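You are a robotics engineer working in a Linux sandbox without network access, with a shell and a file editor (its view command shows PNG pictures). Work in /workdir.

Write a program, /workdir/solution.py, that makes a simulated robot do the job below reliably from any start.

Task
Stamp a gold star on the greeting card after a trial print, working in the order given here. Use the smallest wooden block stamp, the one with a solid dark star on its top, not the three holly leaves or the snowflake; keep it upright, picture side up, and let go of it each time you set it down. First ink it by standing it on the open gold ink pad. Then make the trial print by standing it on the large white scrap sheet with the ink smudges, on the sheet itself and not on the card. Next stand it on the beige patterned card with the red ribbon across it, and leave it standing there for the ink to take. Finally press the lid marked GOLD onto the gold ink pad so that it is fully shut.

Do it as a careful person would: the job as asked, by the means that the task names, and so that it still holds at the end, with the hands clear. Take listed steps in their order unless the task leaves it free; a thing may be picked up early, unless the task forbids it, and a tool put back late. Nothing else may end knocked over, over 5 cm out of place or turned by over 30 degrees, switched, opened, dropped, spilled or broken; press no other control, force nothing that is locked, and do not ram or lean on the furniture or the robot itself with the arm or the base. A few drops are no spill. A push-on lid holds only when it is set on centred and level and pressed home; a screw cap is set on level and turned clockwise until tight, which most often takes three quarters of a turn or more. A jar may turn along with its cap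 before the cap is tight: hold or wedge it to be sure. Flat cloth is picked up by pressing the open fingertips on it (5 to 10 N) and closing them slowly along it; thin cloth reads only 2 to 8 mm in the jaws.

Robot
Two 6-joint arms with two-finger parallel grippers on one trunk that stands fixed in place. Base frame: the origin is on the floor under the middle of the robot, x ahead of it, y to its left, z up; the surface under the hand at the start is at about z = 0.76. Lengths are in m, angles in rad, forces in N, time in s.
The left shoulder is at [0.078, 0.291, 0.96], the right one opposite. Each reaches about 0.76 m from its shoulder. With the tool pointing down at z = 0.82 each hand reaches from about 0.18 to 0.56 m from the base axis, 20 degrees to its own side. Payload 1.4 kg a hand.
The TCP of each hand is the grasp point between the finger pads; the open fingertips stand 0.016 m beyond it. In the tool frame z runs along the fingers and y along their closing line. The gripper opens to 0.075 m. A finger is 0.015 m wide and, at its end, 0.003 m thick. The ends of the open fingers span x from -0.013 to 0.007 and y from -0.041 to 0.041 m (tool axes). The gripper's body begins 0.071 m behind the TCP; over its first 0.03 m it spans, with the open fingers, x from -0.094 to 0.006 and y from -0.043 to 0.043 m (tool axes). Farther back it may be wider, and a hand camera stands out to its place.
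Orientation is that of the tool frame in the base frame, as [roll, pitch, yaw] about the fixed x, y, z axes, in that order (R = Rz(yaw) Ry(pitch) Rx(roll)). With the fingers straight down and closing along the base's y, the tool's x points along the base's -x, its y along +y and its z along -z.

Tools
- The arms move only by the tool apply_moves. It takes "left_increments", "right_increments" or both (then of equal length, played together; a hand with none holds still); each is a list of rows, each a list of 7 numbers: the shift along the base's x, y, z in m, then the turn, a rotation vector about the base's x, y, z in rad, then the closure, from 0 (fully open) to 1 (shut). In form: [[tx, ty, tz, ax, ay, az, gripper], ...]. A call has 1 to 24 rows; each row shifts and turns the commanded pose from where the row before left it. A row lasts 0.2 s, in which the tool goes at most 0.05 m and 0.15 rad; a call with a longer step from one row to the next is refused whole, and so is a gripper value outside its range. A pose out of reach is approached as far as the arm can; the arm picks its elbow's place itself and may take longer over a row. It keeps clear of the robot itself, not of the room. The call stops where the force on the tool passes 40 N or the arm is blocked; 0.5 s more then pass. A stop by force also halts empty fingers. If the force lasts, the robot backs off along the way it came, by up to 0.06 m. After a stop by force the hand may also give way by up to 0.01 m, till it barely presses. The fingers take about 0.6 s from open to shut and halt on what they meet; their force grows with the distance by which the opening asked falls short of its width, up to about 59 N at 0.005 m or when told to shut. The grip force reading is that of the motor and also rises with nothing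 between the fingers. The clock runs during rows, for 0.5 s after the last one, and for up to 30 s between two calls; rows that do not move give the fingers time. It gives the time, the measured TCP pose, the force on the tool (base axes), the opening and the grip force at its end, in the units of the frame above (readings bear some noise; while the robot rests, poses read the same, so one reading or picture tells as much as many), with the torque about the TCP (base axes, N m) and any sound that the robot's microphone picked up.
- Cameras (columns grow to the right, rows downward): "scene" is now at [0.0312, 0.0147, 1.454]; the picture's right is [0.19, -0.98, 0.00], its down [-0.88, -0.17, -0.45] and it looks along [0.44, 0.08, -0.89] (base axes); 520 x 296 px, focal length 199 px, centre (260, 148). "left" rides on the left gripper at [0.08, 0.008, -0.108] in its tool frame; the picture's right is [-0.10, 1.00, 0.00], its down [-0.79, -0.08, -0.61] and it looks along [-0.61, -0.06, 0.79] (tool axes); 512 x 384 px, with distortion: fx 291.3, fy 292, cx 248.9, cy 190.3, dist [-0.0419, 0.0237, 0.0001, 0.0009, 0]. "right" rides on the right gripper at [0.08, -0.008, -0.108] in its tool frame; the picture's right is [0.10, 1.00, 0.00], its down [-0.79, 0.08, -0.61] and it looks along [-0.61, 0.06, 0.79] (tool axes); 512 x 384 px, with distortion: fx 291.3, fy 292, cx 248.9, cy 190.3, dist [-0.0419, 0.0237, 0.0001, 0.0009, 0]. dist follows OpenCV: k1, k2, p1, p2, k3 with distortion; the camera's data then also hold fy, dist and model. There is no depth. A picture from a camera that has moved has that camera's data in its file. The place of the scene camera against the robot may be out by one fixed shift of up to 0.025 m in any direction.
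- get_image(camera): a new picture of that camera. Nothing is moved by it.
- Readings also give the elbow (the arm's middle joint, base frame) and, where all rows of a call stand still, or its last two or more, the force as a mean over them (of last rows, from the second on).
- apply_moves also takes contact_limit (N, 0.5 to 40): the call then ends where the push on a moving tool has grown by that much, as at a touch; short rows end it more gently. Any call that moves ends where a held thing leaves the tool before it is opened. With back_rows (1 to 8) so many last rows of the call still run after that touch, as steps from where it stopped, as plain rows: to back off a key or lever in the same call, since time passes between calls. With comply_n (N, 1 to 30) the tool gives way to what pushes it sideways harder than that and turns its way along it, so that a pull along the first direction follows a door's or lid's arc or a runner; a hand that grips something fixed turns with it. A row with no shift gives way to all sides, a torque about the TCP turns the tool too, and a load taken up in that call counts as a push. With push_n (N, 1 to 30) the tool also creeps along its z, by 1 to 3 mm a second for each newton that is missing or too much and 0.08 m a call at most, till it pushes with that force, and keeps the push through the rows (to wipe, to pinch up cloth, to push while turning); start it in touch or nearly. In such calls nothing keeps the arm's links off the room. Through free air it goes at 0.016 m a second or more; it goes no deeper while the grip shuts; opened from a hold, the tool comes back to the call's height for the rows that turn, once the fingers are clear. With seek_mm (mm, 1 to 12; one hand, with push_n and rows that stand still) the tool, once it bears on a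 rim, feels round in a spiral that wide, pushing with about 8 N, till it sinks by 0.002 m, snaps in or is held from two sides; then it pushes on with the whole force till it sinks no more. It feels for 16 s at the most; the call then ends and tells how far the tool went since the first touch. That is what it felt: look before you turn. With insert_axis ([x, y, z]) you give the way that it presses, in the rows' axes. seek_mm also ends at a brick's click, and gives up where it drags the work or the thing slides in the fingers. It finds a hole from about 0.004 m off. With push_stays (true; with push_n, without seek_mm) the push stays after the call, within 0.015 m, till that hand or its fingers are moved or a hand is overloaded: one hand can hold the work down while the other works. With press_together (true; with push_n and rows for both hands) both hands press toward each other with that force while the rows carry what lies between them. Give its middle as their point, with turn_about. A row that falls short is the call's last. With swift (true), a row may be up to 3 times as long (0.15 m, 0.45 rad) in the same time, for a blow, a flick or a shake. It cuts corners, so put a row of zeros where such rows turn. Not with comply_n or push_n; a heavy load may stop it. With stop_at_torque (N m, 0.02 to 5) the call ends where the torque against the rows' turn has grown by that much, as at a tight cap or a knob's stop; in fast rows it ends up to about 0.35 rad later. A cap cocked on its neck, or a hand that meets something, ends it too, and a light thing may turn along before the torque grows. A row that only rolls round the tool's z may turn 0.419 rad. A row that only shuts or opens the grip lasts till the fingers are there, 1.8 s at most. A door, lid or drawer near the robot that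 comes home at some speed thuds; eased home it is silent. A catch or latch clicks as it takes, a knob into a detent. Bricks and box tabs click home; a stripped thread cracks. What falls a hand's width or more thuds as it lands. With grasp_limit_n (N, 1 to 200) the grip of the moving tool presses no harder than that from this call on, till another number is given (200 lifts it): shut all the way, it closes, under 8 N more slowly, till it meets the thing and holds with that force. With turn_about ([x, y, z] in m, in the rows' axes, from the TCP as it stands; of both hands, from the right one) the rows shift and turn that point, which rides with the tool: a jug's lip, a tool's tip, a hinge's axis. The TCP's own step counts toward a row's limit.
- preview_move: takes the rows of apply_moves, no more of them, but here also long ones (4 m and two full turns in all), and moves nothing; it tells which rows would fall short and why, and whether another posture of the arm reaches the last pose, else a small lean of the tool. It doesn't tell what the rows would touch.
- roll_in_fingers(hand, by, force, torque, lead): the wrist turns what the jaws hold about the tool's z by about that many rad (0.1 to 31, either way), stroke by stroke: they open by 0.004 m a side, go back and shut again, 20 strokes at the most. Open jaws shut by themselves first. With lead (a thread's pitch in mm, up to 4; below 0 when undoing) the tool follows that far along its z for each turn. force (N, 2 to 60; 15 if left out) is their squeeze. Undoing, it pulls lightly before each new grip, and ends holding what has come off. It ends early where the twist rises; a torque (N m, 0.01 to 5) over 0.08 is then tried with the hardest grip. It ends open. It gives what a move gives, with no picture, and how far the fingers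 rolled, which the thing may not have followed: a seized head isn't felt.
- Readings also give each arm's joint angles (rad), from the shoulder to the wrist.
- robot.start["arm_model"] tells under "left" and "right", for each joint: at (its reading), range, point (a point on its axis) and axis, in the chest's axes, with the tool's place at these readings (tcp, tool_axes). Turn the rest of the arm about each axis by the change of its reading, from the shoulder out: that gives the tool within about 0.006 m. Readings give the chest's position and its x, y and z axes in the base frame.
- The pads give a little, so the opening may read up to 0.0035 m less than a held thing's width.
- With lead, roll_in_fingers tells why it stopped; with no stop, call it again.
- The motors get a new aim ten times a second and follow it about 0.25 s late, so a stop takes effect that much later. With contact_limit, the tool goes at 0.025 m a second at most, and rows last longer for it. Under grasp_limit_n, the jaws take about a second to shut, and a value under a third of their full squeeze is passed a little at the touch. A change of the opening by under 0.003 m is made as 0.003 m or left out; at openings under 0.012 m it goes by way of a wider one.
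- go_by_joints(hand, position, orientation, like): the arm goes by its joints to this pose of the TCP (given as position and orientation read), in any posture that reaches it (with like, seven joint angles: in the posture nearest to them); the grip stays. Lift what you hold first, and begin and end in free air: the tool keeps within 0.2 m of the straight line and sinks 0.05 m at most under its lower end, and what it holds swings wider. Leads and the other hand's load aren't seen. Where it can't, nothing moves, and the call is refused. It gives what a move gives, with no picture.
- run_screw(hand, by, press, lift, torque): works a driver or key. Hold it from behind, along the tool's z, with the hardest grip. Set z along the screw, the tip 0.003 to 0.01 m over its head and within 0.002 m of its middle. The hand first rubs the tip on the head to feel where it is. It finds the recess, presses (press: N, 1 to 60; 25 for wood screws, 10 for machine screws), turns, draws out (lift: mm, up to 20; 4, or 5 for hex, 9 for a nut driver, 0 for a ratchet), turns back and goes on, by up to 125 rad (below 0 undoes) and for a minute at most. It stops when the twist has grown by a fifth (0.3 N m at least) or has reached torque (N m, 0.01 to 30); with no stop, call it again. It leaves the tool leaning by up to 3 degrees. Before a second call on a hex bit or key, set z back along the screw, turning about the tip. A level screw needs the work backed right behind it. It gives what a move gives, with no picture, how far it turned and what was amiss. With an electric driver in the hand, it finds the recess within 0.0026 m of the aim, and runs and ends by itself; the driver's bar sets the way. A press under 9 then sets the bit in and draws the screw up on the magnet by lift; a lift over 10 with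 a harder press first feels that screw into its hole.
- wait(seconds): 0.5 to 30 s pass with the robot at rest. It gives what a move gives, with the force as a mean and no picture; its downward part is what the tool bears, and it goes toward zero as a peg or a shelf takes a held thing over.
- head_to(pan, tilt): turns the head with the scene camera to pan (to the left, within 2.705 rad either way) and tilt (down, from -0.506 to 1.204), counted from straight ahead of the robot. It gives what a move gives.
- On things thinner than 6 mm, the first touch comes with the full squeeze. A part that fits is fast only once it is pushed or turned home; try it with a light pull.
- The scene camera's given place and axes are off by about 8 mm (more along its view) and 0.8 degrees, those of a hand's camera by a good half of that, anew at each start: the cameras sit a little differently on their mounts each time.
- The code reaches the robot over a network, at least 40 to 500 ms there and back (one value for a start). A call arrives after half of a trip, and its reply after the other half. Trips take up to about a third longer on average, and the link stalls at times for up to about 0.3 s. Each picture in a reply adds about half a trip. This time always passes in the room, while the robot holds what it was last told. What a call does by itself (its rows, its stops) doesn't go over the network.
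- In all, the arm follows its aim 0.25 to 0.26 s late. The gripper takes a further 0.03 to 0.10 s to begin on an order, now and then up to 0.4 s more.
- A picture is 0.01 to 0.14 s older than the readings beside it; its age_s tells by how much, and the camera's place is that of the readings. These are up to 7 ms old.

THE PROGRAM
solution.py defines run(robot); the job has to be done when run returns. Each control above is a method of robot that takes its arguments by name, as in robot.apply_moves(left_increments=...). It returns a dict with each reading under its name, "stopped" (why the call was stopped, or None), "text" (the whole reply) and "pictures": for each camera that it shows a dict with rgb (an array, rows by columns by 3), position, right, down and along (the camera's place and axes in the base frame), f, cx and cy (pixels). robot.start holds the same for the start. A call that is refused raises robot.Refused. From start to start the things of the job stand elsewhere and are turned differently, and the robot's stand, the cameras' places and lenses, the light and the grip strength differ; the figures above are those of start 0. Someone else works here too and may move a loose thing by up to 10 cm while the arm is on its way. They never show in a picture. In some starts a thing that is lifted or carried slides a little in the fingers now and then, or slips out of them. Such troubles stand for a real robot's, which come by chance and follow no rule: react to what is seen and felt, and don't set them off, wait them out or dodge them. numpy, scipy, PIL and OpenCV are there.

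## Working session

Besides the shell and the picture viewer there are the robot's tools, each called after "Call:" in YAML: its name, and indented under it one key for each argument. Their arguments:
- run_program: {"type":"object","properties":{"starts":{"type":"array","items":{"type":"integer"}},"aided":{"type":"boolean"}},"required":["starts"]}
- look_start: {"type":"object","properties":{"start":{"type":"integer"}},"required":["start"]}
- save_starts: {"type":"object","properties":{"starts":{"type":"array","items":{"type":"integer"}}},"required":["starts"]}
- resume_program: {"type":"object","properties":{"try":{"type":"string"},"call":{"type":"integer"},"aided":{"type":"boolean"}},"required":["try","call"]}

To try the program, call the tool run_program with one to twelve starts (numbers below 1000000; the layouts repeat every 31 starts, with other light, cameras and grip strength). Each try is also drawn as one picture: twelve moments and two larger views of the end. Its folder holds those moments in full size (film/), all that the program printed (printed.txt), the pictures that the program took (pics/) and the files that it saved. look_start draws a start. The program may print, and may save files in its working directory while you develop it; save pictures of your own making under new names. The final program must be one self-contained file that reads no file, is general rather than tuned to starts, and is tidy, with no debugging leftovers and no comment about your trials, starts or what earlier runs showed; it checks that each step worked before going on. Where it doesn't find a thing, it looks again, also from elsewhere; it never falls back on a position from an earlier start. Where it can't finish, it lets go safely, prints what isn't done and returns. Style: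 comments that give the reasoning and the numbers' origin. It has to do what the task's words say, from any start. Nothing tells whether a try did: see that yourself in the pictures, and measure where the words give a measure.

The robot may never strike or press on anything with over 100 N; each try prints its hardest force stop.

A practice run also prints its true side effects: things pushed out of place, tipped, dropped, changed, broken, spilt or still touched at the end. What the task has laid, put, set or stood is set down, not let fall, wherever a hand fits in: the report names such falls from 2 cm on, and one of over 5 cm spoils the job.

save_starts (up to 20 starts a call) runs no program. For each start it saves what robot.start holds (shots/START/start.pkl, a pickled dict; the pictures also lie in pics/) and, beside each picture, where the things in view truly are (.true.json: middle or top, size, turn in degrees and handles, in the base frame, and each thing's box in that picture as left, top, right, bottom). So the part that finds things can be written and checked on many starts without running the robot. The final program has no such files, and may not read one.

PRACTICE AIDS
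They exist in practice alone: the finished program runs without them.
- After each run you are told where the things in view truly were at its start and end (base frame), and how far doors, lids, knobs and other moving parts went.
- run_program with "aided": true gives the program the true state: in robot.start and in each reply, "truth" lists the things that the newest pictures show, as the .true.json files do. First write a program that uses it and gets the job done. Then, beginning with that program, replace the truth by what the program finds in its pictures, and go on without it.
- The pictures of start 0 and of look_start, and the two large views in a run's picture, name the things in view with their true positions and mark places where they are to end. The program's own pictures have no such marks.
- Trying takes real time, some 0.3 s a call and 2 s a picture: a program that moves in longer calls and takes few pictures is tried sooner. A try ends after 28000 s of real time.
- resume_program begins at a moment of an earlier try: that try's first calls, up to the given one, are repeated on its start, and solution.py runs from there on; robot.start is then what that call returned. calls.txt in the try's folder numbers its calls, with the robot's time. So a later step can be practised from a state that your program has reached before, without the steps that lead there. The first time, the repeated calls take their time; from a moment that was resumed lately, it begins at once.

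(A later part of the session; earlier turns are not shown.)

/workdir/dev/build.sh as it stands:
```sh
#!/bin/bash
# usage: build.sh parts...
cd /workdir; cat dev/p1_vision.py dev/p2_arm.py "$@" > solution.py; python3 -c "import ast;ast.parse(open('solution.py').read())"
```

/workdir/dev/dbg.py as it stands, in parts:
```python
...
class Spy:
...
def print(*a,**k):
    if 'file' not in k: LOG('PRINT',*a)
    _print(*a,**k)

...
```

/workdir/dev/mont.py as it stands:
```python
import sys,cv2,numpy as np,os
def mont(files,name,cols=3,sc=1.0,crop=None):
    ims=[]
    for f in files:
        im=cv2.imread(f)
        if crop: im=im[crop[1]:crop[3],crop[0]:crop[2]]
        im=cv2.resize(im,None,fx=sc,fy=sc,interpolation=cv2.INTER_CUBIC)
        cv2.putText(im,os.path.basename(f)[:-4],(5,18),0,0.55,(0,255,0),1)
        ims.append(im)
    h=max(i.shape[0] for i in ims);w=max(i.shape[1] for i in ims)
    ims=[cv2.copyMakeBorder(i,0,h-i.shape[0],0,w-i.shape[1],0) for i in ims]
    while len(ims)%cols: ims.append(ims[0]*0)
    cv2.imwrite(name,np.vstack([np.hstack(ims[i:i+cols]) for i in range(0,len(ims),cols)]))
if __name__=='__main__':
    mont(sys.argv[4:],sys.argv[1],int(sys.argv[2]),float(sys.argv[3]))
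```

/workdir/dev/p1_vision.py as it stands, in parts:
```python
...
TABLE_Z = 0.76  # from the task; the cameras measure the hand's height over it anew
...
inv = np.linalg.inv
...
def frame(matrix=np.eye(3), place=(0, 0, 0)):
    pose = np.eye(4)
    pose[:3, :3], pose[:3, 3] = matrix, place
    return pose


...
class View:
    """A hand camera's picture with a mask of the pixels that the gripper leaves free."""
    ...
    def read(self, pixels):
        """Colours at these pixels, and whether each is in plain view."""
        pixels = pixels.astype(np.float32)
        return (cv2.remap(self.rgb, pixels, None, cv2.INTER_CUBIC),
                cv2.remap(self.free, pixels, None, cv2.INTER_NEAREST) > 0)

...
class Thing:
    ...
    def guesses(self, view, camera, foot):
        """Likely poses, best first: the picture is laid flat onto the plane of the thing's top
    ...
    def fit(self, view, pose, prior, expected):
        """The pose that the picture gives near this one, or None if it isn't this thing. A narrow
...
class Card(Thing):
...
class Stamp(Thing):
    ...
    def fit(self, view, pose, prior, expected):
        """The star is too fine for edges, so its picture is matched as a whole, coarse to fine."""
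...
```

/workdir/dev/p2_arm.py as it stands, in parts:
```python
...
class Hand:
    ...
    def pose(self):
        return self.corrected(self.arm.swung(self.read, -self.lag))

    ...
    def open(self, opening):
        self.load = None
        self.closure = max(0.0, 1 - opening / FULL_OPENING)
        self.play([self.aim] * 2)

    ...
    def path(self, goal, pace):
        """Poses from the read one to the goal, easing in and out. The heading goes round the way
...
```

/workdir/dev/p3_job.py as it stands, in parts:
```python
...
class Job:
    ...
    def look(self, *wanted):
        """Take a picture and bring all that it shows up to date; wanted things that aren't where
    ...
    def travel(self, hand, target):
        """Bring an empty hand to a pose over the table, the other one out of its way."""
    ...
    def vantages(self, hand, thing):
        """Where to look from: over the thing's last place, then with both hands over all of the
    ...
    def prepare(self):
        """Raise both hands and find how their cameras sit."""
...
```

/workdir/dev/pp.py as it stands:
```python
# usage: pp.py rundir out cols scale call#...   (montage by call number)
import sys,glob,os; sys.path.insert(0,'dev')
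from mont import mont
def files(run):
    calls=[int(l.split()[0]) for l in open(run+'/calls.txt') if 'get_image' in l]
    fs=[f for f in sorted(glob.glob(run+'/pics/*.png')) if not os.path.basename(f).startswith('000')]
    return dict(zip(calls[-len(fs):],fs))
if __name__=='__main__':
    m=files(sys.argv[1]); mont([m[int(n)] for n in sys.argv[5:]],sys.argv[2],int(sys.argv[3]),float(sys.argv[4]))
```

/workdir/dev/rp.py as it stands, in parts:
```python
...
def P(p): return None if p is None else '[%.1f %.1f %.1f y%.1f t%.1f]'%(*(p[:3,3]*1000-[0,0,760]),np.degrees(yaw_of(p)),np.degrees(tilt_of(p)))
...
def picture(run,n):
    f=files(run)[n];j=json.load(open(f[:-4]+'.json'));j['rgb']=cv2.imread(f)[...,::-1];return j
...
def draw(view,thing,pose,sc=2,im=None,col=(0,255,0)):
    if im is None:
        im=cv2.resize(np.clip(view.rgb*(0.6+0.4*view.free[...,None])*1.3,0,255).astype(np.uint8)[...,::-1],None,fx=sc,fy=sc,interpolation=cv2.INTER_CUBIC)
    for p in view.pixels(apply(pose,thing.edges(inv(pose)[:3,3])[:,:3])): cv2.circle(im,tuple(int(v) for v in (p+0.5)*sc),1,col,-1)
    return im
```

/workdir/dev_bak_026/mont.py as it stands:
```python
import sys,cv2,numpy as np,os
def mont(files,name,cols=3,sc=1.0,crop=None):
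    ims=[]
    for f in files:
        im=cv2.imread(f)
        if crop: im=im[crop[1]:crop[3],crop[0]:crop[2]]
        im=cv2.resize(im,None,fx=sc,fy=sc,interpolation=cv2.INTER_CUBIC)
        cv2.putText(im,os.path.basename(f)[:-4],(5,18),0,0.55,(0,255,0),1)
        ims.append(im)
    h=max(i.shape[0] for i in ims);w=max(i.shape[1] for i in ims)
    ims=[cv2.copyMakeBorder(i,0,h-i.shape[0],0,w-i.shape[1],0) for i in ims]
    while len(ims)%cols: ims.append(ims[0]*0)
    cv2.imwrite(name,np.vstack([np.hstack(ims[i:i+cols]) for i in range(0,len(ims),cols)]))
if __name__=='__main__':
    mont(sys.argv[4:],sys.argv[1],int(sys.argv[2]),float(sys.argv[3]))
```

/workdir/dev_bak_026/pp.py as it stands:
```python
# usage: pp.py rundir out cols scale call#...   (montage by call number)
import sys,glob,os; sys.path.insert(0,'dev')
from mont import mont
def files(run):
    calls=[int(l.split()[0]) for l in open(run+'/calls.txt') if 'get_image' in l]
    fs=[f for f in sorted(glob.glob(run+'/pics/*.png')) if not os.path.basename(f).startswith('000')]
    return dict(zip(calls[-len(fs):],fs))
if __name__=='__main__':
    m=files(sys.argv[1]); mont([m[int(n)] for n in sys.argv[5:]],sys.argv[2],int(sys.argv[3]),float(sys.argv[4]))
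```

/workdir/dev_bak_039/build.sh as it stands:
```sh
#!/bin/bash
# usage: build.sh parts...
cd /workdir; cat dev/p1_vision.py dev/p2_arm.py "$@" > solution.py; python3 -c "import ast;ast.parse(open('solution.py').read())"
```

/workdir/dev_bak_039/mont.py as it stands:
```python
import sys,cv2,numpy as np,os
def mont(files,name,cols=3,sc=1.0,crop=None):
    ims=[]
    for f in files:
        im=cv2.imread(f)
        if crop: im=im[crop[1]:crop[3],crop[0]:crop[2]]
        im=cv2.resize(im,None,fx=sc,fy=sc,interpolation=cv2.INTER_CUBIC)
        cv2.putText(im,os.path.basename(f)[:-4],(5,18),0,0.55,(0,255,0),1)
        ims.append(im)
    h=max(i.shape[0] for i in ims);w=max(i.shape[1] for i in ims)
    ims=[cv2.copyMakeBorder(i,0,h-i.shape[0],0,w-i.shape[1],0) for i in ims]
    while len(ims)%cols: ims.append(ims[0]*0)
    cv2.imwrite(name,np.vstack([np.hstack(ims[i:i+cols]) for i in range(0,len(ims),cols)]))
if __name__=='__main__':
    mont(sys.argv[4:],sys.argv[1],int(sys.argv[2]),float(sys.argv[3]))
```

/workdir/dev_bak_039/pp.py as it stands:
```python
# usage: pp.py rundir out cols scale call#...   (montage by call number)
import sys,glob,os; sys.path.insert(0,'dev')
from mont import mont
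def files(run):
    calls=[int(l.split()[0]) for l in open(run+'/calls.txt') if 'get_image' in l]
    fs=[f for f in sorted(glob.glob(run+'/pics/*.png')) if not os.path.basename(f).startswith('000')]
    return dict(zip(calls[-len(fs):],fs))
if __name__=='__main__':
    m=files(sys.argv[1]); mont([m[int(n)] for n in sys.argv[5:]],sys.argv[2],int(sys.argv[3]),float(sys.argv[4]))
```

Call:
run_program:
  starts: [200,201,202,203,204,205,206,207,208,209]

```text
start 200: the program ran to its end; ended at 315 s after 160 calls; force stops 0; side effects: none; picture: runs/043_start200/film.png
truly, at the start (base frame, m): star stamp middle [0.445, -0.156, 0.772], turned -109.0 degrees; gold ink pad middle [0.493, -0.053, 0.768], turned -14.0 degrees; scrap card sheet middle [0.404, 0.146, 0.76], turned 88.0 degrees; acetate card front middle [0.405, 0.182, 0.761], turned 43.0 degrees; gold ink pad lid middle [0.37, -0.07, 0.766], turned 90.0 degrees; red ink pad lid middle [0.335, -0.32, 0.773], turned 92.0 degrees; red ink pad middle [0.335, -0.32, 0.768], turned 92.0 degrees; navy eraser block middle [0.357, 0.37, 0.77], turned 76.0 degrees; white foam tape roll middle [0.386, 0.381, 0.782], turned 77.0 degrees; grey sanding block middle [0.469, 0.37, 0.78], turned 78.0 degrees; clear plastic tray middle [0.429, 0.388, 0.775], turned 76.0 degrees; gold border sticker middle [0.547, 0.184, 0.761], turned 108.0 degrees; black foam stamping mat middle [0.444, 0.385, 0.77], turned 77.0 degrees; gem sticker sheet middle [0.565, 0.188, 0.76], turned 108.0 degrees; pearl sticker sheet middle [0.55, 0.258, 0.76], turned 80.0 degrees; brown ink pad lid middle [0.35, -0.415, 0.773], turned 178.0 degrees
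truly, at the end (base frame, m): star stamp middle [0.407, 0.183, 0.773], turned -24.0 degrees; gold ink pad middle [0.493, -0.059, 0.768], turned -14.0 degrees; scrap card sheet middle [0.405, 0.147, 0.76], turned 88.0 degrees; acetate card front middle [0.405, 0.182, 0.761], turned 43.0 degrees; red ink pad lid middle [0.335, -0.32, 0.773], turned 92.0 degrees; red ink pad middle [0.335, -0.32, 0.768], turned 92.0 degrees; brown ink pad lid middle [0.35, -0.415, 0.773], turned 178.0 degrees; brown ink pad middle [0.35, -0.415, 0.768], turned 178.0 degrees; white foam tape roll middle [0.386, 0.381, 0.782], turned 77.0 degrees; seal press lever middle [0.398, 0.605, 0.83], turned to 24.0 degrees (shut 24.0, open 0.0); embossing machine crank middle [0.525, -0.456, 0.906], turned to 0.0 degrees (shut 0.0, open 360.0); clear plastic tray middle [0.429, 0.388, 0.775], turned 76.0 degrees; seal press middle [0.402, 0.605, 0.777], turned 90.0 degrees; black foam stamping mat middle [0.444, 0.385, 0.77], turned 77.0 degrees; grey sanding block middle [0.469, 0.37, 0.78], turned 78.0 degrees; stamping platform lid middle [0.571, -0.29, 0.78], turned to -0.2 degrees (shut 0.0, open 115.0)
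truly, parts that move: embossing machine crank turns from 0 (shut) to 360 (open) degrees: 0 at the start, 0 to 0 on the way, 0 at the end; seal press lever turns from 24 (shut) to 0 (open) degrees: 24 at the start, 24 to 24 on the way, 24 at the end; stamping platform lid turns from 0 (shut) to 115 (open) degrees: -0.2 at the start, -0.2 to -0.2 on the way, -0.2 at the end; tag punch lever turns from 24 (shut) to 0 (open) degrees: 24 at the start, 24 to 24 on the way, 24 at the end; embossing machine roller turns from 0 (shut) to 360 (open) degrees: 0 at the start, 0 to 0 on the way, 0 at the end
Done: the stamp stands on the card and the ink pad is shut.

start 201: the program ran to its end; ended at 387 s after 237 calls; force stops 0; side effects: none; picture: runs/043_start201/film.png
truly, at the start (base frame, m): star stamp middle [0.577, -0.158, 0.772], turned -114.0 degrees; gold ink pad middle [0.557, -0.079, 0.768], turned -3.0 degrees; scrap card sheet middle [0.454, 0.146, 0.76], turned 88.0 degrees; acetate card front middle [0.455, 0.181, 0.761], turned 43.0 degrees; brown ink pad lid middle [0.4, -0.415, 0.773], turned 178.0 degrees; brown ink pad middle [0.4, -0.415, 0.768], turned 178.0 degrees; red ink pad lid middle [0.385, -0.32, 0.773], turned 92.0 degrees; red ink pad middle [0.385, -0.32, 0.768], turned 92.0 degrees; navy eraser block middle [0.407, 0.37, 0.77], turned 76.0 degrees; white foam tape roll middle [0.436, 0.381, 0.782], turned 77.0 degrees; gold border sticker middle [0.597, 0.184, 0.761], turned 108.0 degrees; grey sanding block middle [0.519, 0.37, 0.78], turned 78.0 degrees; gold ink pad lid middle [0.42, -0.07, 0.766], turned 90.0 degrees; clear plastic tray middle [0.48, 0.387, 0.775], turned 76.0 degrees; black foam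 stamping mat middle [0.495, 0.385, 0.77], turned 77.0 degrees; gem sticker sheet middle [0.615, 0.188, 0.76], turned 108.0 degrees
truly, at the end (base frame, m): star stamp middle [0.454, 0.184, 0.773], turned -18.0 degrees; gold ink pad middle [0.552, -0.085, 0.768], turned -4.0 degrees; scrap card sheet middle [0.454, 0.147, 0.76], turned 88.0 degrees; acetate card front middle [0.455, 0.182, 0.761], turned 43.0 degrees; red ink pad lid middle [0.385, -0.32, 0.773], turned 92.0 degrees; red ink pad middle [0.385, -0.32, 0.768], turned 92.0 degrees; brown ink pad lid middle [0.4, -0.415, 0.773], turned 178.0 degrees; brown ink pad middle [0.4, -0.415, 0.768], turned 178.0 degrees; white foam tape roll middle [0.436, 0.381, 0.782], turned 77.0 degrees; seal press lever middle [0.448, 0.605, 0.83], turned to 24.0 degrees (shut 24.0, open 0.0); clear plastic tray middle [0.48, 0.387, 0.775], turned 76.0 degrees; embossing machine crank middle [0.575, -0.456, 0.906], turned to 0.0 degrees (shut 0.0, open 360.0); seal press middle [0.452, 0.605, 0.777], turned 90.0 degrees; black foam stamping mat middle [0.495, 0.385, 0.77], turned 77.0 degrees; grey sanding block middle [0.519, 0.37, 0.78], turned 78.0 degrees; tag punch lever middle [0.452, 0.725, 0.835], turned to 24.0 degrees (shut 24.0, open 0.0)
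truly, parts that move: embossing machine crank turns from 0 (shut) to 360 (open) degrees: 0 at the start, 0 to 0 on the way, 0 at the end; seal press lever turns from 24 (shut) to 0 (open) degrees: 24 at the start, 24 to 24 on the way, 24 at the end; stamping platform lid turns from 0 (shut) to 115 (open) degrees: -0.2 at the start, -0.2 to -0.2 on the way, -0.2 at the end; tag punch lever turns from 24 (shut) to 0 (open) degrees: 24 at the start, 24 to 24 on the way, 24 at the end
Beginning again: the GOLD lid doesn't lie square on the pad.
Done: the stamp stands on the card and the ink pad is shut.

start 202: the program ran to its end; ended at 318 s after 153 calls; force stops 0; side effects: none; picture: runs/043_start202/film.png
truly, at the start (base frame, m): star stamp middle [0.357, -0.229, 0.772], turned -87.0 degrees; gold ink pad middle [0.425, -0.112, 0.768], turned 116.0 degrees; scrap card sheet middle [0.354, 0.096, 0.76], turned 88.0 degrees; acetate card front middle [0.355, 0.131, 0.761], turned 43.0 degrees; gold ink pad lid middle [0.32, -0.12, 0.766], turned 90.0 degrees; gold border sticker middle [0.497, 0.134, 0.761], turned 108.0 degrees; gem sticker sheet middle [0.515, 0.138, 0.76], turned 108.0 degrees; navy eraser block middle [0.307, 0.32, 0.77], turned 76.0 degrees; white foam tape roll middle [0.336, 0.331, 0.782], turned 77.0 degrees; pearl sticker sheet middle [0.501, 0.207, 0.76], turned 80.0 degrees; grey sanding block middle [0.419, 0.32, 0.78], turned 78.0 degrees; red ink pad lid middle [0.285, -0.37, 0.773], turned 92.0 degrees; red ink pad middle [0.285, -0.37, 0.768], turned 92.0 degrees; black foam stamping mat middle [0.395, 0.335, 0.77], turned 77.0 degrees; clear plastic tray middle [0.38, 0.337, 0.775], turned 76.0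 degrees; holly stamp middle [0.54, -0.02, 0.772], turned 90.0 degrees
truly, at the end (base frame, m): star stamp middle [0.356, 0.132, 0.773], turned -30.0 degrees; gold ink pad middle [0.423, -0.113, 0.768], turned 116.0 degrees; scrap card sheet middle [0.354, 0.097, 0.76], turned 88.0 degrees; acetate card front middle [0.355, 0.132, 0.761], turned 43.0 degrees; red ink pad lid middle [0.285, -0.37, 0.773], turned 92.0 degrees; red ink pad middle [0.285, -0.37, 0.768], turned 92.0 degrees; seal press lever middle [0.348, 0.555, 0.83], turned to 24.0 degrees (shut 24.0, open 0.0); brown ink pad lid middle [0.3, -0.465, 0.773], turned 178.0 degrees; brown ink pad middle [0.3, -0.465, 0.768], turned 178.0 degrees; white foam tape roll middle [0.336, 0.331, 0.782], turned 77.0 degrees; navy eraser block middle [0.307, 0.32, 0.77], turned 76.0 degrees; seal press middle [0.352, 0.555, 0.777], turned 90.0 degrees; embossing machine crank middle [0.475, -0.506, 0.906], turned to 0.0 degrees (shut 0.0, open 360.0); clear plastic tray middle [0.38, 0.337, 0.775], turned 76.0 degrees; tag punch lever middle [0.352, 0.675, 0.835], turned to 24.0 degrees (shut 24.0, open 0.0); black foam stamping mat middle [0.395, 0.335, 0.77], turned 77.0 degrees
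truly, parts that move: embossing machine crank turns from 0 (shut) to 360 (open) degrees: 0 at the start, 0 to 0 on the way, 0 at the end; stamping platform lid turns from 0 (shut) to 115 (open) degrees: -0.2 at the start, -0.2 to -0.2 on the way, -0.2 at the end; seal press lever turns from 24 (shut) to 0 (open) degrees: 24 at the start, 24 to 24 on the way, 24 at the end; tag punch lever turns from 24 (shut) to 0 (open) degrees: 24 at the start, 24 to 24 on the way, 24 at the end
Done: the stamp stands on the card and the ink pad is shut.

start 203: the program ran to its end; ended at 686 s after 391 calls; force stops 0; side effects: none; picture: runs/043_start203/film.png
truly, at the start (base frame, m): star stamp middle [0.392, -0.167, 0.772], turned 113.0 degrees; gold ink pad middle [0.493, -0.109, 0.768], turned 71.0 degrees; scrap card sheet middle [0.404, 0.146, 0.76], turned 88.0 degrees; acetate card front middle [0.405, 0.182, 0.761], turned 43.0 degrees; brown ink pad lid middle [0.35, -0.415, 0.773], turned 178.0 degrees; brown ink pad middle [0.35, -0.415, 0.768], turned 178.0 degrees; red ink pad lid middle [0.335, -0.32, 0.773], turned 92.0 degrees; embossing machine crank middle [0.525, -0.456, 0.906], turned to 0.0 degrees (shut 0.0, open 360.0); red ink pad middle [0.335, -0.32, 0.768], turned 92.0 degrees; gold ink pad lid middle [0.37, -0.07, 0.766], turned 90.0 degrees; navy eraser block middle [0.357, 0.37, 0.77], turned 76.0 degrees; white foam tape roll middle [0.386, 0.381, 0.782], turned 77.0 degrees; embossing machine roller middle [0.525, -0.595, 0.824], turned to 0.0 degrees (shut 0.0, open 360.0); gold border sticker middle [0.547, 0.184, 0.761], turned 108.0 degrees; embossing machine middle [0.525, -0.595, 0.849], turned 90.0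 degrees; grey sanding block middle [0.469, 0.37, 0.78], turned 78.0 degrees
truly, at the end (base frame, m): star stamp middle [0.354, -0.409, 0.792], turned -29.0 degrees; gold ink pad middle [0.491, -0.109, 0.768], turned 71.0 degrees; scrap card sheet middle [0.404, 0.146, 0.76], turned 88.0 degrees; acetate card front middle [0.405, 0.182, 0.761], turned 43.0 degrees; red ink pad lid middle [0.335, -0.32, 0.773], turned 92.0 degrees; red ink pad middle [0.335, -0.32, 0.768], turned 92.0 degrees; brown ink pad lid middle [0.35, -0.415, 0.773], turned 178.0 degrees; brown ink pad middle [0.35, -0.415, 0.768], turned 178.0 degrees; navy eraser block middle [0.357, 0.37, 0.77], turned 76.0 degrees; white foam tape roll middle [0.386, 0.381, 0.782], turned 77.0 degrees; seal press lever middle [0.398, 0.605, 0.83], turned to 24.0 degrees (shut 24.0, open 0.0); gold ink pad lid middle [0.37, -0.07, 0.766], turned 90.0 degrees; embossing machine crank middle [0.522, -0.485, 0.906], turned to -0.0 degrees (shut 0.0, open 360.0); seal press middle [0.402, 0.605, 0.777], turned 90.0 degrees; clear plastic tray middle [0.429, 0.388, 0.775], turned 76.0 degrees; black foam stamping mat middle [0.444, 0.385, 0.77], turned 77.0 degrees
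truly, parts that move: embossing machine crank turns from 0 (shut) to 360 (open) degrees: 0 at the start, 0 to 0 on the way, -0 at the end; embossing machine roller turns from 0 (shut) to 360 (open) degrees: 0 at the start, 0 to 0 on the way, -0 at the end; seal press lever turns from 24 (shut) to 0 (open) degrees: 24 at the start, 24 to 24 on the way, 24 at the end; stamping platform lid turns from 0 (shut) to 115 (open) degrees: -0.2 at the start, -0.2 to -0.2 on the way, -0.2 at the end; embossing folder turns from 0 (shut) to 115 (open) degrees: -0 at the start, -0 to -0 on the way, -0 at the end
Beginning again: something is in the way at a free place on the scrap sheet.
Beginning again: a free place on the scrap sheet is no longer where it was.
Beginning again: the hand didn't settle at the star stamp.
Beginning again: the hand didn't settle at the star stamp.
Beginning again: the hand didn't settle at the star stamp.
Beginning again: the star stamp is no longer where it was.
Beginning again: the hand didn't settle at the star stamp.
Beginning again: the star stamp is no longer where it was.
Beginning again: the star stamp is no longer where it was.
Beginning again: the star stamp is no longer where it was.
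Giving up, as it went wrong too often. Not done: stamp the card, shut the ink pad, see that the stamp is still on the card.

start 204: the program ran to its end; ended at 280 s after 156 calls; force stops 0; side effects: none; picture: runs/043_start204/film.png
truly, at the start (base frame, m): star stamp middle [0.449, -0.212, 0.772], turned 13.0 degrees; gold ink pad middle [0.508, -0.129, 0.768], turned 86.0 degrees; scrap card sheet middle [0.404, 0.096, 0.76], turned 88.0 degrees; acetate card front middle [0.405, 0.131, 0.761], turned 43.0 degrees; brown ink pad lid middle [0.35, -0.465, 0.773], turned 178.0 degrees; brown ink pad middle [0.35, -0.465, 0.768], turned 178.0 degrees; red ink pad lid middle [0.335, -0.37, 0.773], turned 92.0 degrees; red ink pad middle [0.335, -0.37, 0.768], turned 92.0 degrees; embossing machine crank middle [0.525, -0.506, 0.906], turned to 0.0 degrees (shut 0.0, open 360.0); gold ink pad lid middle [0.37, -0.12, 0.766], turned 90.0 degrees; navy eraser block middle [0.357, 0.32, 0.77], turned 76.0 degrees; white foam tape roll middle [0.386, 0.331, 0.782], turned 77.0 degrees; gold border sticker middle [0.547, 0.134, 0.761], turned 108.0 degrees; gem sticker sheet middle [0.565, 0.138, 0.76], turned 108.0 degrees; grey sanding block middle [0.469, 0.32, 0.78], turned 78.0 degrees; pearl sticker sheet middle [0.551, 0.207, 0.76], turned 80.0 degrees
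truly, at the end (base frame, m): star stamp middle [0.405, 0.133, 0.773], turned 60.0 degrees; gold ink pad middle [0.507, -0.129, 0.768], turned 86.0 degrees; scrap card sheet middle [0.404, 0.096, 0.76], turned 88.0 degrees; acetate card front middle [0.405, 0.132, 0.761], turned 43.0 degrees; red ink pad lid middle [0.335, -0.37, 0.773], turned 92.0 degrees; red ink pad middle [0.335, -0.37, 0.768], turned 92.0 degrees; seal press lever middle [0.398, 0.555, 0.83], turned to 24.0 degrees (shut 24.0, open 0.0); brown ink pad lid middle [0.35, -0.465, 0.773], turned 178.0 degrees; brown ink pad middle [0.35, -0.465, 0.768], turned 178.0 degrees; white foam tape roll middle [0.386, 0.331, 0.782], turned 77.0 degrees; seal press middle [0.402, 0.555, 0.777], turned 90.0 degrees; tag punch lever middle [0.402, 0.675, 0.835], turned to 24.0 degrees (shut 24.0, open 0.0); clear plastic tray middle [0.43, 0.337, 0.775], turned 76.0 degrees; black foam stamping mat middle [0.445, 0.335, 0.77], turned 77.0 degrees; gold ink pad lid middle [0.507, -0.129, 0.773], turned 86.0 degrees; tag punch middle [0.402, 0.675, 0.777], turned 90.0 degrees
truly, parts that move: embossing machine crank turns from 0 (shut) to 360 (open) degrees: 0 at the start, 0 to 0 on the way, 0 at the end; seal press lever turns from 24 (shut) to 0 (open) degrees: 24 at the start, 24 to 24 on the way, 24 at the end; stamping platform lid turns from 0 (shut) to 115 (open) degrees: -0.2 at the start, -0.2 to -0.2 on the way, -0.2 at the end; tag punch lever turns from 24 (shut) to 0 (open) degrees: 24 at the start, 24 to 24 on the way, 24 at the end
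Done: the stamp stands on the card and the ink pad is shut.

start 205: the program ran to its end; ended at 290 s after 178 calls; force stops 0; side effects: none; picture: runs/043_start205/film.png
truly, at the start (base frame, m): star stamp middle [0.331, -0.117, 0.772], turned 58.0 degrees; gold ink pad middle [0.422, -0.089, 0.768], turned 8.0 degrees; scrap card sheet middle [0.354, 0.196, 0.76], turned 88.0 degrees; acetate card front middle [0.355, 0.231, 0.761], turned 43.0 degrees; gold ink pad lid middle [0.32, -0.02, 0.766], turned 90.0 degrees; gold border sticker middle [0.497, 0.234, 0.761], turned 108.0 degrees; red ink pad lid middle [0.285, -0.27, 0.773], turned 92.0 degrees; gem sticker sheet middle [0.515, 0.238, 0.76], turned 108.0 degrees; red ink pad middle [0.285, -0.27, 0.768], turned 92.0 degrees; pearl sticker sheet middle [0.501, 0.307, 0.76], turned 80.0 degrees; holly stamp middle [0.54, 0.08, 0.772], turned 90.0 degrees; snowflake stamp middle [0.565, -0.1, 0.772], turned 102.0 degrees; stamping platform lid middle [0.52, -0.24, 0.78], turned to -0.2 degrees (shut 0.0, open 115.0); grey sanding block middle [0.419, 0.42, 0.78], turned 78.0 degrees; white foam tape roll middle [0.336, 0.431, 0.782], turned 77.0 degrees; navy eraser block middle [0.307, 0.42, 0.77], turned 76.0 degrees
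truly, at the end (base frame, m): star stamp middle [0.354, 0.232, 0.773], turned 74.0 degrees; gold ink pad middle [0.415, -0.097, 0.768], turned 7.0 degrees; scrap card sheet middle [0.355, 0.197, 0.76], turned 88.0 degrees; acetate card front middle [0.355, 0.232, 0.761], turned 43.0 degrees; red ink pad lid middle [0.285, -0.27, 0.773], turned 92.0 degrees; red ink pad middle [0.285, -0.27, 0.768], turned 92.0 degrees; brown ink pad lid middle [0.3, -0.365, 0.773], turned 178.0 degrees; brown ink pad middle [0.3, -0.365, 0.768], turned 178.0 degrees; navy eraser block middle [0.307, 0.42, 0.77], turned 76.0 degrees; embossing machine crank middle [0.475, -0.406, 0.906], turned to 0.0 degrees (shut 0.0, open 360.0); white foam tape roll middle [0.336, 0.431, 0.782], turned 77.0 degrees; clear plastic tray middle [0.38, 0.437, 0.775], turned 76.0 degrees; seal press lever middle [0.348, 0.655, 0.83], turned to 24.0 degrees (shut 24.0, open 0.0); black foam stamping mat middle [0.395, 0.435, 0.77], turned 77.0 degrees; grey sanding block middle [0.419, 0.42, 0.78], turned 78.0 degrees; gold ink pad lid middle [0.415, -0.097, 0.773], turned 8.0 degrees
truly, parts that move: stamping platform lid turns from 0 (shut) to 115 (open) degrees: -0.2 at the start, -0.2 to -0.2 on the way, -0.2 at the end; embossing machine crank turns from 0 (shut) to 360 (open) degrees: 0 at the start, 0 to 0 on the way, 0 at the end; seal press lever turns from 24 (shut) to 0 (open) degrees: 24 at the start, 24 to 24 on the way, 24 at the end; tag punch lever turns from 24 (shut) to 0 (open) degrees: 24 at the start, 24 to 24 on the way, 24 at the end
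Done: the stamp stands on the card and the ink pad is shut.

start 206: the program ran to its end; ended at 328 s after 173 calls; force stops 0; side effects: none; picture: runs/043_start206/film.png
truly, at the start (base frame, m): star stamp middle [0.434, -0.187, 0.772], turned 92.0 degrees; gold ink pad middle [0.501, -0.059, 0.768], turned -75.0 degrees; scrap card sheet middle [0.404, 0.146, 0.76], turned 88.0 degrees; acetate card front middle [0.405, 0.182, 0.761], turned 43.0 degrees; brown ink pad lid middle [0.35, -0.415, 0.773], turned 178.0 degrees; gold ink pad lid middle [0.37, -0.07, 0.766], turned 90.0 degrees; brown ink pad middle [0.35, -0.415, 0.768], turned 178.0 degrees; red ink pad lid middle [0.335, -0.32, 0.773], turned 92.0 degrees; red ink pad middle [0.335, -0.32, 0.768], turned 92.0 degrees; embossing machine crank middle [0.525, -0.456, 0.906], turned to 0.0 degrees (shut 0.0, open 360.0); gold border sticker middle [0.547, 0.184, 0.761], turned 108.0 degrees; gem sticker sheet middle [0.565, 0.188, 0.76], turned 108.0 degrees; navy eraser block middle [0.357, 0.37, 0.77], turned 76.0 degrees; holly stamp middle [0.59, 0.03, 0.772], turned 90.0 degrees; white foam tape roll middle [0.386, 0.381, 0.782], turned 77.0 degrees; pearl sticker sheet middle [0.55, 0.258, 0.76], turned 80.0 degrees
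truly, at the end (base frame, m): star stamp middle [0.407, 0.179, 0.773], turned 166.0 degrees; gold ink pad middle [0.498, -0.061, 0.768], turned -75.0 degrees; scrap card sheet middle [0.404, 0.146, 0.76], turned 88.0 degrees; acetate card front middle [0.405, 0.182, 0.761], turned 43.0 degrees; red ink pad lid middle [0.335, -0.32, 0.773], turned 92.0 degrees; red ink pad middle [0.335, -0.32, 0.768], turned 92.0 degrees; brown ink pad lid middle [0.35, -0.415, 0.773], turned 178.0 degrees; brown ink pad middle [0.35, -0.415, 0.768], turned 178.0 degrees; seal press lever middle [0.398, 0.605, 0.83], turned to 24.0 degrees (shut 24.0, open 0.0); navy eraser block middle [0.357, 0.37, 0.77], turned 76.0 degrees; white foam tape roll middle [0.386, 0.381, 0.782], turned 77.0 degrees; embossing machine crank middle [0.525, -0.456, 0.906], turned to 0.0 degrees (shut 0.0, open 360.0); seal press middle [0.402, 0.605, 0.777], turned 90.0 degrees; clear plastic tray middle [0.429, 0.388, 0.775], turned 76.0 degrees; black foam stamping mat middle [0.444, 0.385, 0.77], turned 77.0 degrees; tag punch lever middle [0.401, 0.725, 0.835], turned to 24.0 degrees (shut 24.0, open 0.0)
truly, parts that move: embossing machine crank turns from 0 (shut) to 360 (open) degrees: 0 at the start, 0 to 0 on the way, 0 at the end; seal press lever turns from 24 (shut) to 0 (open) degrees: 24 at the start, 24 to 24 on the way, 24 at the end; stamping platform lid turns from 0 (shut) to 115 (open) degrees: -0.2 at the start, -0.2 to -0.2 on the way, -0.2 at the end; tag punch lever turns from 24 (shut) to 0 (open) degrees: 24 at the start, 24 to 24 on the way, 24 at the end
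Done: the stamp stands on the card and the ink pad is shut.

start 207: the program ran to its end; ended at 341 s after 190 calls; force stops 0; side effects: none; picture: runs/043_start207/film.png
truly, at the start (base frame, m): star stamp middle [0.401, -0.174, 0.772], turned -95.0 degrees; gold ink pad middle [0.542, -0.063, 0.768], turned 46.0 degrees; scrap card sheet middle [0.454, 0.146, 0.76], turned 88.0 degrees; acetate card front middle [0.455, 0.181, 0.761], turned 43.0 degrees; gold ink pad lid middle [0.42, -0.07, 0.766], turned 90.0 degrees; red ink pad lid middle [0.385, -0.32, 0.773], turned 92.0 degrees; red ink pad middle [0.385, -0.32, 0.768], turned 92.0 degrees; navy eraser block middle [0.407, 0.37, 0.77], turned 76.0 degrees; white foam tape roll middle [0.436, 0.381, 0.782], turned 77.0 degrees; gold border sticker middle [0.597, 0.184, 0.761], turned 108.0 degrees; brown ink pad lid middle [0.4, -0.415, 0.773], turned 178.0 degrees; brown ink pad middle [0.4, -0.415, 0.768], turned 178.0 degrees; gem sticker sheet middle [0.615, 0.188, 0.76], turned 108.0 degrees; grey sanding block middle [0.519, 0.37, 0.78], turned 78.0 degrees; pearl sticker sheet middle [0.601, 0.257, 0.76], turned 80.0 degrees; clear plastic tray middle [0.48, 0.387, 0.775], turned 76.0 degrees
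truly, at the end (base frame, m): star stamp middle [0.458, 0.181, 0.773], turned -15.0 degrees; gold ink pad middle [0.539, -0.061, 0.768], turned 46.0 degrees; scrap card sheet middle [0.454, 0.146, 0.76], turned 88.0 degrees; acetate card front middle [0.455, 0.181, 0.761], turned 43.0 degrees; red ink pad lid middle [0.385, -0.32, 0.773], turned 92.0 degrees; red ink pad middle [0.385, -0.32, 0.768], turned 92.0 degrees; brown ink pad lid middle [0.4, -0.415, 0.773], turned 178.0 degrees; brown ink pad middle [0.4, -0.415, 0.768], turned 178.0 degrees; navy eraser block middle [0.407, 0.37, 0.77], turned 76.0 degrees; white foam tape roll middle [0.436, 0.381, 0.782], turned 77.0 degrees; seal press lever middle [0.448, 0.605, 0.83], turned to 24.0 degrees (shut 24.0, open 0.0); embossing machine crank middle [0.575, -0.456, 0.906], turned to 0.0 degrees (shut 0.0, open 360.0); seal press middle [0.452, 0.605, 0.777], turned 90.0 degrees; clear plastic tray middle [0.48, 0.387, 0.775], turned 76.0 degrees; black foam stamping mat middle [0.495, 0.385, 0.77], turned 77.0 degrees; grey sanding block middle [0.519, 0.37, 0.78], turned 78.0 degrees
truly, parts that move: embossing machine crank turns from 0 (shut) to 360 (open) degrees: 0 at the start, 0 to 0 on the way, 0 at the end; seal press lever turns from 24 (shut) to 0 (open) degrees: 24 at the start, 24 to 24 on the way, 24 at the end; stamping platform lid turns from 0 (shut) to 115 (open) degrees: -0.2 at the start, -0.2 to -0.2 on the way, -0.2 at the end; tag punch lever turns from 24 (shut) to 0 (open) degrees: 24 at the start, 24 to 24 on the way, 24 at the end
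Done: the stamp stands on the card and the ink pad is shut.

start 208: the program ran to its end; ended at 310 s after 166 calls; force stops 0; side effects: none; picture: runs/043_start208/film.png
truly, at the start (base frame, m): star stamp middle [0.495, -0.173, 0.772], turned 3.0 degrees; gold ink pad middle [0.554, -0.061, 0.768], turned -140.0 degrees; scrap card sheet middle [0.454, 0.146, 0.76], turned 88.0 degrees; acetate card front middle [0.455, 0.181, 0.761], turned 43.0 degrees; navy eraser block middle [0.407, 0.37, 0.77], turned 76.0 degrees; white foam tape roll middle [0.436, 0.381, 0.782], turned 77.0 degrees; brown ink pad lid middle [0.4, -0.415, 0.773], turned 178.0 degrees; brown ink pad middle [0.4, -0.415, 0.768], turned 178.0 degrees; grey sanding block middle [0.519, 0.37, 0.78], turned 78.0 degrees; clear plastic tray middle [0.48, 0.387, 0.775], turned 76.0 degrees; gold border sticker middle [0.597, 0.184, 0.761], turned 108.0 degrees; red ink pad lid middle [0.385, -0.32, 0.773], turned 92.0 degrees; black foam stamping mat middle [0.495, 0.385, 0.77], turned 77.0 degrees; gold ink pad lid middle [0.42, -0.07, 0.766], turned 90.0 degrees; red ink pad middle [0.385, -0.32, 0.768], turned 92.0 degrees; pearl sticker sheet middle [0.601, 0.257, 0.76], turned 80.0 degrees
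truly, at the end (base frame, m): star stamp middle [0.454, 0.182, 0.773], turned 72.0 degrees; gold ink pad middle [0.556, -0.052, 0.768], turned -139.0 degrees; scrap card sheet middle [0.455, 0.147, 0.76], turned 88.0 degrees; acetate card front middle [0.456, 0.182, 0.761], turned 43.0 degrees; red ink pad lid middle [0.385, -0.32, 0.773], turned 92.0 degrees; red ink pad middle [0.385, -0.32, 0.768], turned 92.0 degrees; brown ink pad lid middle [0.4, -0.415, 0.773], turned 178.0 degrees; brown ink pad middle [0.4, -0.415, 0.768], turned 178.0 degrees; navy eraser block middle [0.407, 0.37, 0.77], turned 76.0 degrees; white foam tape roll middle [0.436, 0.381, 0.782], turned 77.0 degrees; seal press lever middle [0.448, 0.605, 0.83], turned to 24.0 degrees (shut 24.0, open 0.0); embossing machine crank middle [0.575, -0.456, 0.906], turned to 0.0 degrees (shut 0.0, open 360.0); clear plastic tray middle [0.48, 0.387, 0.775], turned 76.0 degrees; seal press middle [0.452, 0.605, 0.777], turned 90.0 degrees; black foam stamping mat middle [0.495, 0.385, 0.77], turned 77.0 degrees; grey sanding block middle [0.519, 0.37, 0.78], turned 78.0 degrees
truly, parts that move: embossing machine crank turns from 0 (shut) to 360 (open) degrees: 0 at the start, 0 to 0 on the way, 0 at the end; seal press lever turns from 24 (shut) to 0 (open) degrees: 24 at the start, 24 to 24 on the way, 24 at the end; stamping platform lid turns from 0 (shut) to 115 (open) degrees: -0.2 at the start, -0.2 to -0.2 on the way, -0.2 at the end
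Done: the stamp stands on the card and the ink pad is shut.

start 209: the program ran to its end; ended at 274 s after 160 calls; force stops 0; side effects: none; picture: runs/043_start209/film.png
truly, at the start (base frame, m): star stamp middle [0.407, -0.113, 0.772], turned 21.0 degrees; gold ink pad middle [0.425, -0.011, 0.768], turned 27.0 degrees; scrap card sheet middle [0.354, 0.196, 0.76], turned 88.0 degrees; acetate card front middle [0.355, 0.232, 0.761], turned 43.0 degrees; embossing machine crank middle [0.475, -0.406, 0.906], turned to 0.0 degrees (shut 0.0, open 360.0); brown ink pad lid middle [0.3, -0.365, 0.773], turned 178.0 degrees; brown ink pad middle [0.3, -0.365, 0.768], turned 178.0 degrees; gold border sticker middle [0.497, 0.234, 0.761], turned 108.0 degrees; gem sticker sheet middle [0.515, 0.238, 0.76], turned 108.0 degrees; pearl sticker sheet middle [0.5, 0.308, 0.76], turned 80.0 degrees; red ink pad lid middle [0.285, -0.27, 0.773], turned 92.0 degrees; red ink pad middle [0.285, -0.27, 0.768], turned 92.0 degrees; gold ink pad lid middle [0.32, -0.02, 0.766], turned 90.0 degrees; embossing machine roller middle [0.475, -0.545, 0.824], turned to 0.0 degrees (shut 0.0, open 360.0); holly stamp middle [0.54, 0.08, 0.772], turned 90.0 degrees; white foam tape roll middle [0.336, 0.431, 0.782], turned 77.0 degrees
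truly, at the end (base frame, m): star stamp middle [0.354, 0.231, 0.773], turned 74.0 degrees; gold ink pad middle [0.427, -0.015, 0.768], turned 27.0 degrees; scrap card sheet middle [0.354, 0.196, 0.76], turned 88.0 degrees; acetate card front middle [0.355, 0.231, 0.761], turned 43.0 degrees; red ink pad lid middle [0.285, -0.27, 0.773], turned 92.0 degrees; red ink pad middle [0.285, -0.27, 0.768], turned 92.0 degrees; brown ink pad lid middle [0.3, -0.365, 0.773], turned 178.0 degrees; brown ink pad middle [0.3, -0.365, 0.768], turned 178.0 degrees; navy eraser block middle [0.307, 0.42, 0.77], turned 76.0 degrees; white foam tape roll middle [0.336, 0.431, 0.782], turned 77.0 degrees; embossing machine crank middle [0.475, -0.406, 0.906], turned to 0.0 degrees (shut 0.0, open 360.0); clear plastic tray middle [0.379, 0.438, 0.775], turned 76.0 degrees; black foam stamping mat middle [0.394, 0.435, 0.77], turned 77.0 degrees; grey sanding block middle [0.419, 0.42, 0.78], turned 78.0 degrees; seal press lever middle [0.348, 0.655, 0.83], turned to 24.0 degrees (shut 24.0, open 0.0); stamping platform lid middle [0.521, -0.24, 0.78], turned to -0.2 degrees (shut 0.0, open 115.0)
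truly, parts that move: embossing machine crank turns from 0 (shut) to 360 (open) degrees: 0 at the start, 0 to 0 on the way, 0 at the end; embossing machine roller turns from 0 (shut) to 360 (open) degrees: 0 at the start, 0 to 0 on the way, 0 at the end; stamping platform lid turns from 0 (shut) to 115 (open) degrees: -0.2 at the start, -0.2 to -0.2 on the way, -0.2 at the end; seal press lever turns from 24 (shut) to 0 (open) degrees: 24 at the start, 24 to 24 on the way, 24 at the end; tag punch lever turns from 24 (shut) to 0 (open) degrees: 24 at the start, 24 to 24 on the way, 24 at the end
Done: the stamp stands on the card and the ink pad is shut.
```

```bash
cd /workdir; python3 - <<'E'
import sys,json;sys.path.insert(0,'dev')
from pp import files
import numpy as np
F=files('runs/043_start203')
for n,f in sorted(F.items()):
    if 36<n<130:
        j=json.load(open(f[:-4]+'.json'));a=j['along'];print(n,f.split('/')[-1][4:5],np.round(j['position'],2).tolist(),int(np.degrees(np.arctan2(a[1],a[0]))),end=' | ')
E
```

```text
37 r [0.41, -0.16, 0.94] 30 | 38 r [0.41, -0.16, 0.94] 30 | 40 r [0.31, -0.3, 1.06] 10 | 42 r [0.4, -0.16, 0.96] 30 | 46 r [0.41, -0.15, 0.94] 30 | 48 r [0.41, -0.15, 0.91] 30 | 52 r [0.41, -0.15, 0.89] 30 | 56 r [0.26, -0.4, 0.91] -16 | 69 r [0.32, -0.3, 1.06] 10 | 71 r [0.39, -0.3, 1.04] 7 | 73 r [0.28, -0.17, 1.07] 39 | 75 r [0.37, -0.19, 1.05] 28 | 77 r [0.3, -0.01, 1.05] 58 | 79 r [0.39, -0.08, 1.03] 40 | 81 r [0.24, -0.28, 1.06] 19 | 83 r [0.38, -0.27, 1.07] 14 | 88 l [0.27, 0.22, 1.07] -28 | 90 l [0.37, 0.2, 1.06] -23 | 92 l [0.3, 0.04, 1.06] -53 | 94 l [0.39, 0.11, 1.04] -35 | 99 r [0.33, -0.2, 1.07] 83 | 101 r [0.43, -0.24, 1.05] 71 | 103 r [0.38, -0.04, 1.03] 100 | 105 r [0.45, -0.13, 1.03] 84 | 107 r [0.28, -0.32, 1.07] 61 | 109 r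 [0.41, -0.32, 1.07] 56 | 114 l [0.32, 0.26, 1.08] -77 | 116 l [0.43, 0.26, 1.06] -71 | 121 r [0.4, -0.16, 0.97] 30 | 125 r [0.54, -0.19, 0.94] 115 | 127 r [0.53, -0.19, 0.92] 114 | 
```

```bash
cd /workdir; python3 dev/pp.py runs/043_start203 view/a.png 3 0.95 38 40 42 52 56 69
```

```text
(no output)
```

View /workdir/view/a.png

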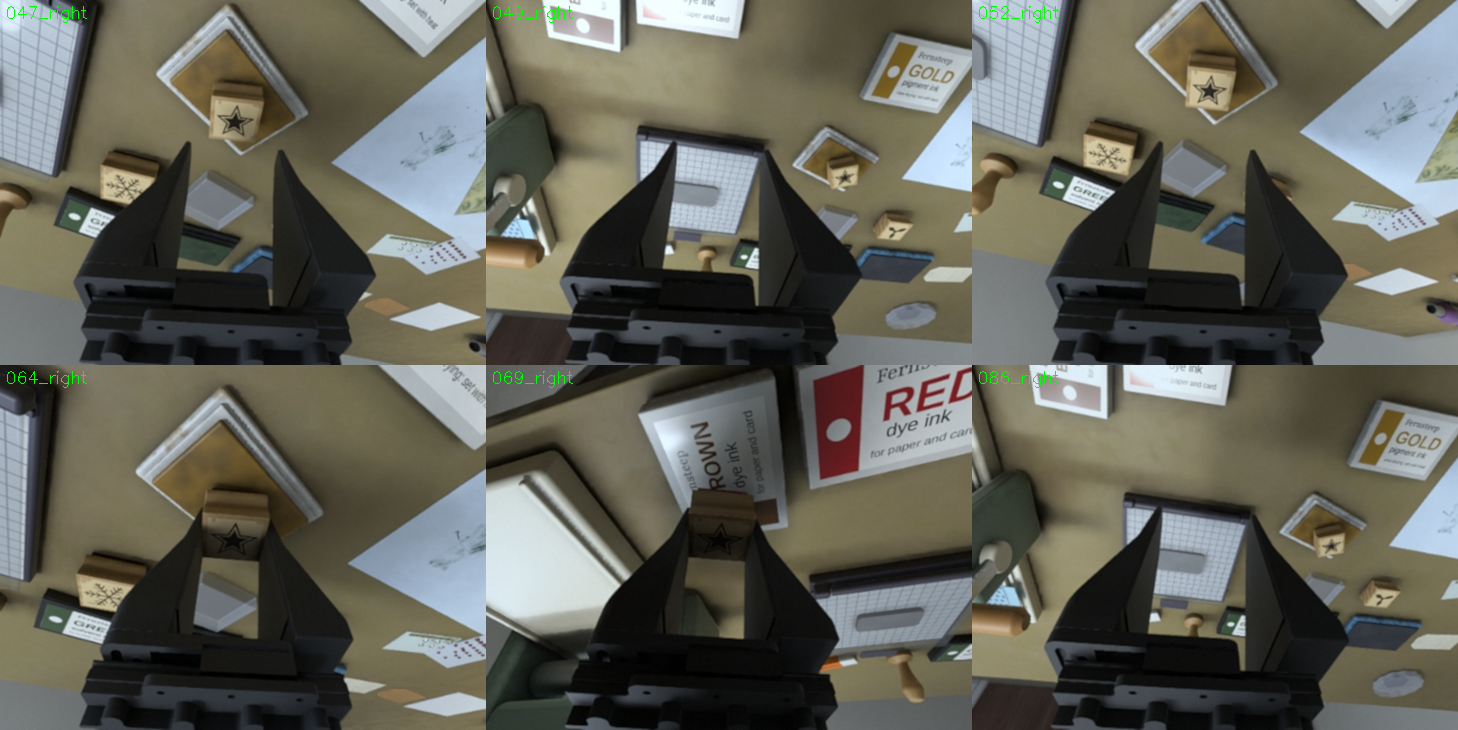

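```bash
cd /workdir; cat > dev/t_card.py <<'E'
# search for the card in plain pictures of a run (no states needed)
import sys;run_=sys.argv[1];ns=list(map(int,sys.argv[2:]))
exec(open('dev/rp.py').read())
ims=[]
for n in ns:
    p=picture(run_,n);v=View(p)
    cam=frame(Rotation.from_matrix(np.c_[p['right'],p['down'],p['along']]).as_matrix(),p['position'])
    up,over=cam[2,:3],cam[2,3]-TABLE_Z
    prior=lambda pose: np.r_[(pose[:3,2]-up)/0.07,(over+up@pose[:3,3])/0.015]
    c=Card()
    for g in c.guesses(v,cam,TABLE_Z):
        c.quality=();r=c.fit(v,inv(cam)@g,prior,False)
        print(n,P(g),None if r is None else P(cam@r),np.round(c.quality,2))
        if r is not None: ims.append(draw(v,c,r))
if ims: cv2.imwrite('view/why.png',np.hstack(ims[:2]))
E
python3 -c "
import sys;sys.path.insert(0,'dev')
from pp import files
print([n for n in sorted(files('runs/043_start203')) if n<42])"; python3 dev/t_card.py runs/043_start203 9 10 12 13 14 15 16 2>&1 | tail -30
```

```text
[2, 4, 8, 9, 11, 12, 14, 16, 20, 22, 25, 28, 30, 37, 38, 40]
9 [755.8 -257.0 0.0 y171.0 t0.0] None [0.38 0.55]
9 [409.8 207.0 0.0 y54.0 t0.0] None [0.48 1.  ]
9 [509.8 -85.0 0.0 y45.0 t0.0] None [0.36 1.  ]
9 [557.8 -297.0 0.0 y81.0 t0.0] None [0.95 0.53]
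Traceback (most recent call last):
  File "/workdir/dev/t_card.py", line 6, in <module>
    p=picture(run_,n);v=View(p)
  File "<string>", line 14, in picture
KeyError: 10
```

```bash
cd /workdir; python3 dev/t_card.py runs/043_start203 8 11 12 14 16 2>&1 | tail -30
```

```text
8 [757.9 -256.9 0.0 y171.0 t0.0] None [0.42 0.55]
8 [409.9 209.1 0.0 y54.0 t0.0] None [0.47 1.  ]
8 [509.9 -84.9 0.0 y45.0 t0.0] None [0.35 1.  ]
8 [369.9 349.1 0.0 y9.0 t0.0] None [0.37 0.57]
11 [657.3 -137.4 0.0 y9.0 t0.0] None [0.41 1.  ]
11 [403.3 152.6 0.0 y126.0 t0.0] None [0.45 0.81]
11 [509.3 -85.4 0.0 y90.0 t0.0] None [0.52 1.  ]
11 [563.3 -317.4 0.0 y81.0 t0.0] None [0.8  0.58 0.42]
12 [657.4 -137.4 0.0 y9.0 t0.0] None [0.42 1.  ]
12 [403.4 152.6 0.0 y126.0 t0.0] None [0.47 0.79]
12 [509.4 -85.4 0.0 y90.0 t0.0] None [0.34 1.  ]
14 [806.8 127.0 0.0 y81.0 t0.0] None [0.2  0.76]
14 [760.8 -257.0 0.0 y162.0 t0.0] None [0.2  0.55]
14 [614.8 35.0 0.0 y36.0 t0.0] None [0.07 1.  ]
14 [488.8 -107.0 0.0 y36.0 t0.0] None [0.09 0.68]
16 [653.4 -127.9 0.0 y18.0 t0.0] None [0.38 1.  ]
16 [509.4 -85.9 0.0 y90.0 t0.0] None [0.4 1. ]
16 [565.4 -313.9 0.0 y81.0 t0.0] None [0.62 0.53]
16 [397.4 160.1 0.0 y126.0 t0.0] None [0.44 0.62]
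```

```bash
cd /workdir; nproc; cat > dev/x_survey.py <<'E'

def run(robot):
    pickle.dump({k:v for k,v in robot.start.items()},open('start.pkl','wb'))
    j=Job(Spy(robot));j.prepare()
    V=list(j.vantages(j.right,j.stamp))
    extra=[(j.right,j.right.over(np.array([x,y,TABLE_Z]),h)) for x,y,h in ((0.35,-0.37,0.15),(0.55,-0.29,0.18),(0.42,0.16,0.11),(0.33,0.05,0.18))]
    for hand,pose in sorted(V+extra,key=lambda v:v[0].side=='left'):
        if pose is None: continue
        try: j.travel(hand,pose)
        except OutOfReach: continue
        j.look()
E
dev/build.sh dev/p3_job.py dev/dbg.py dev/x_survey.py
```

```text
2
```

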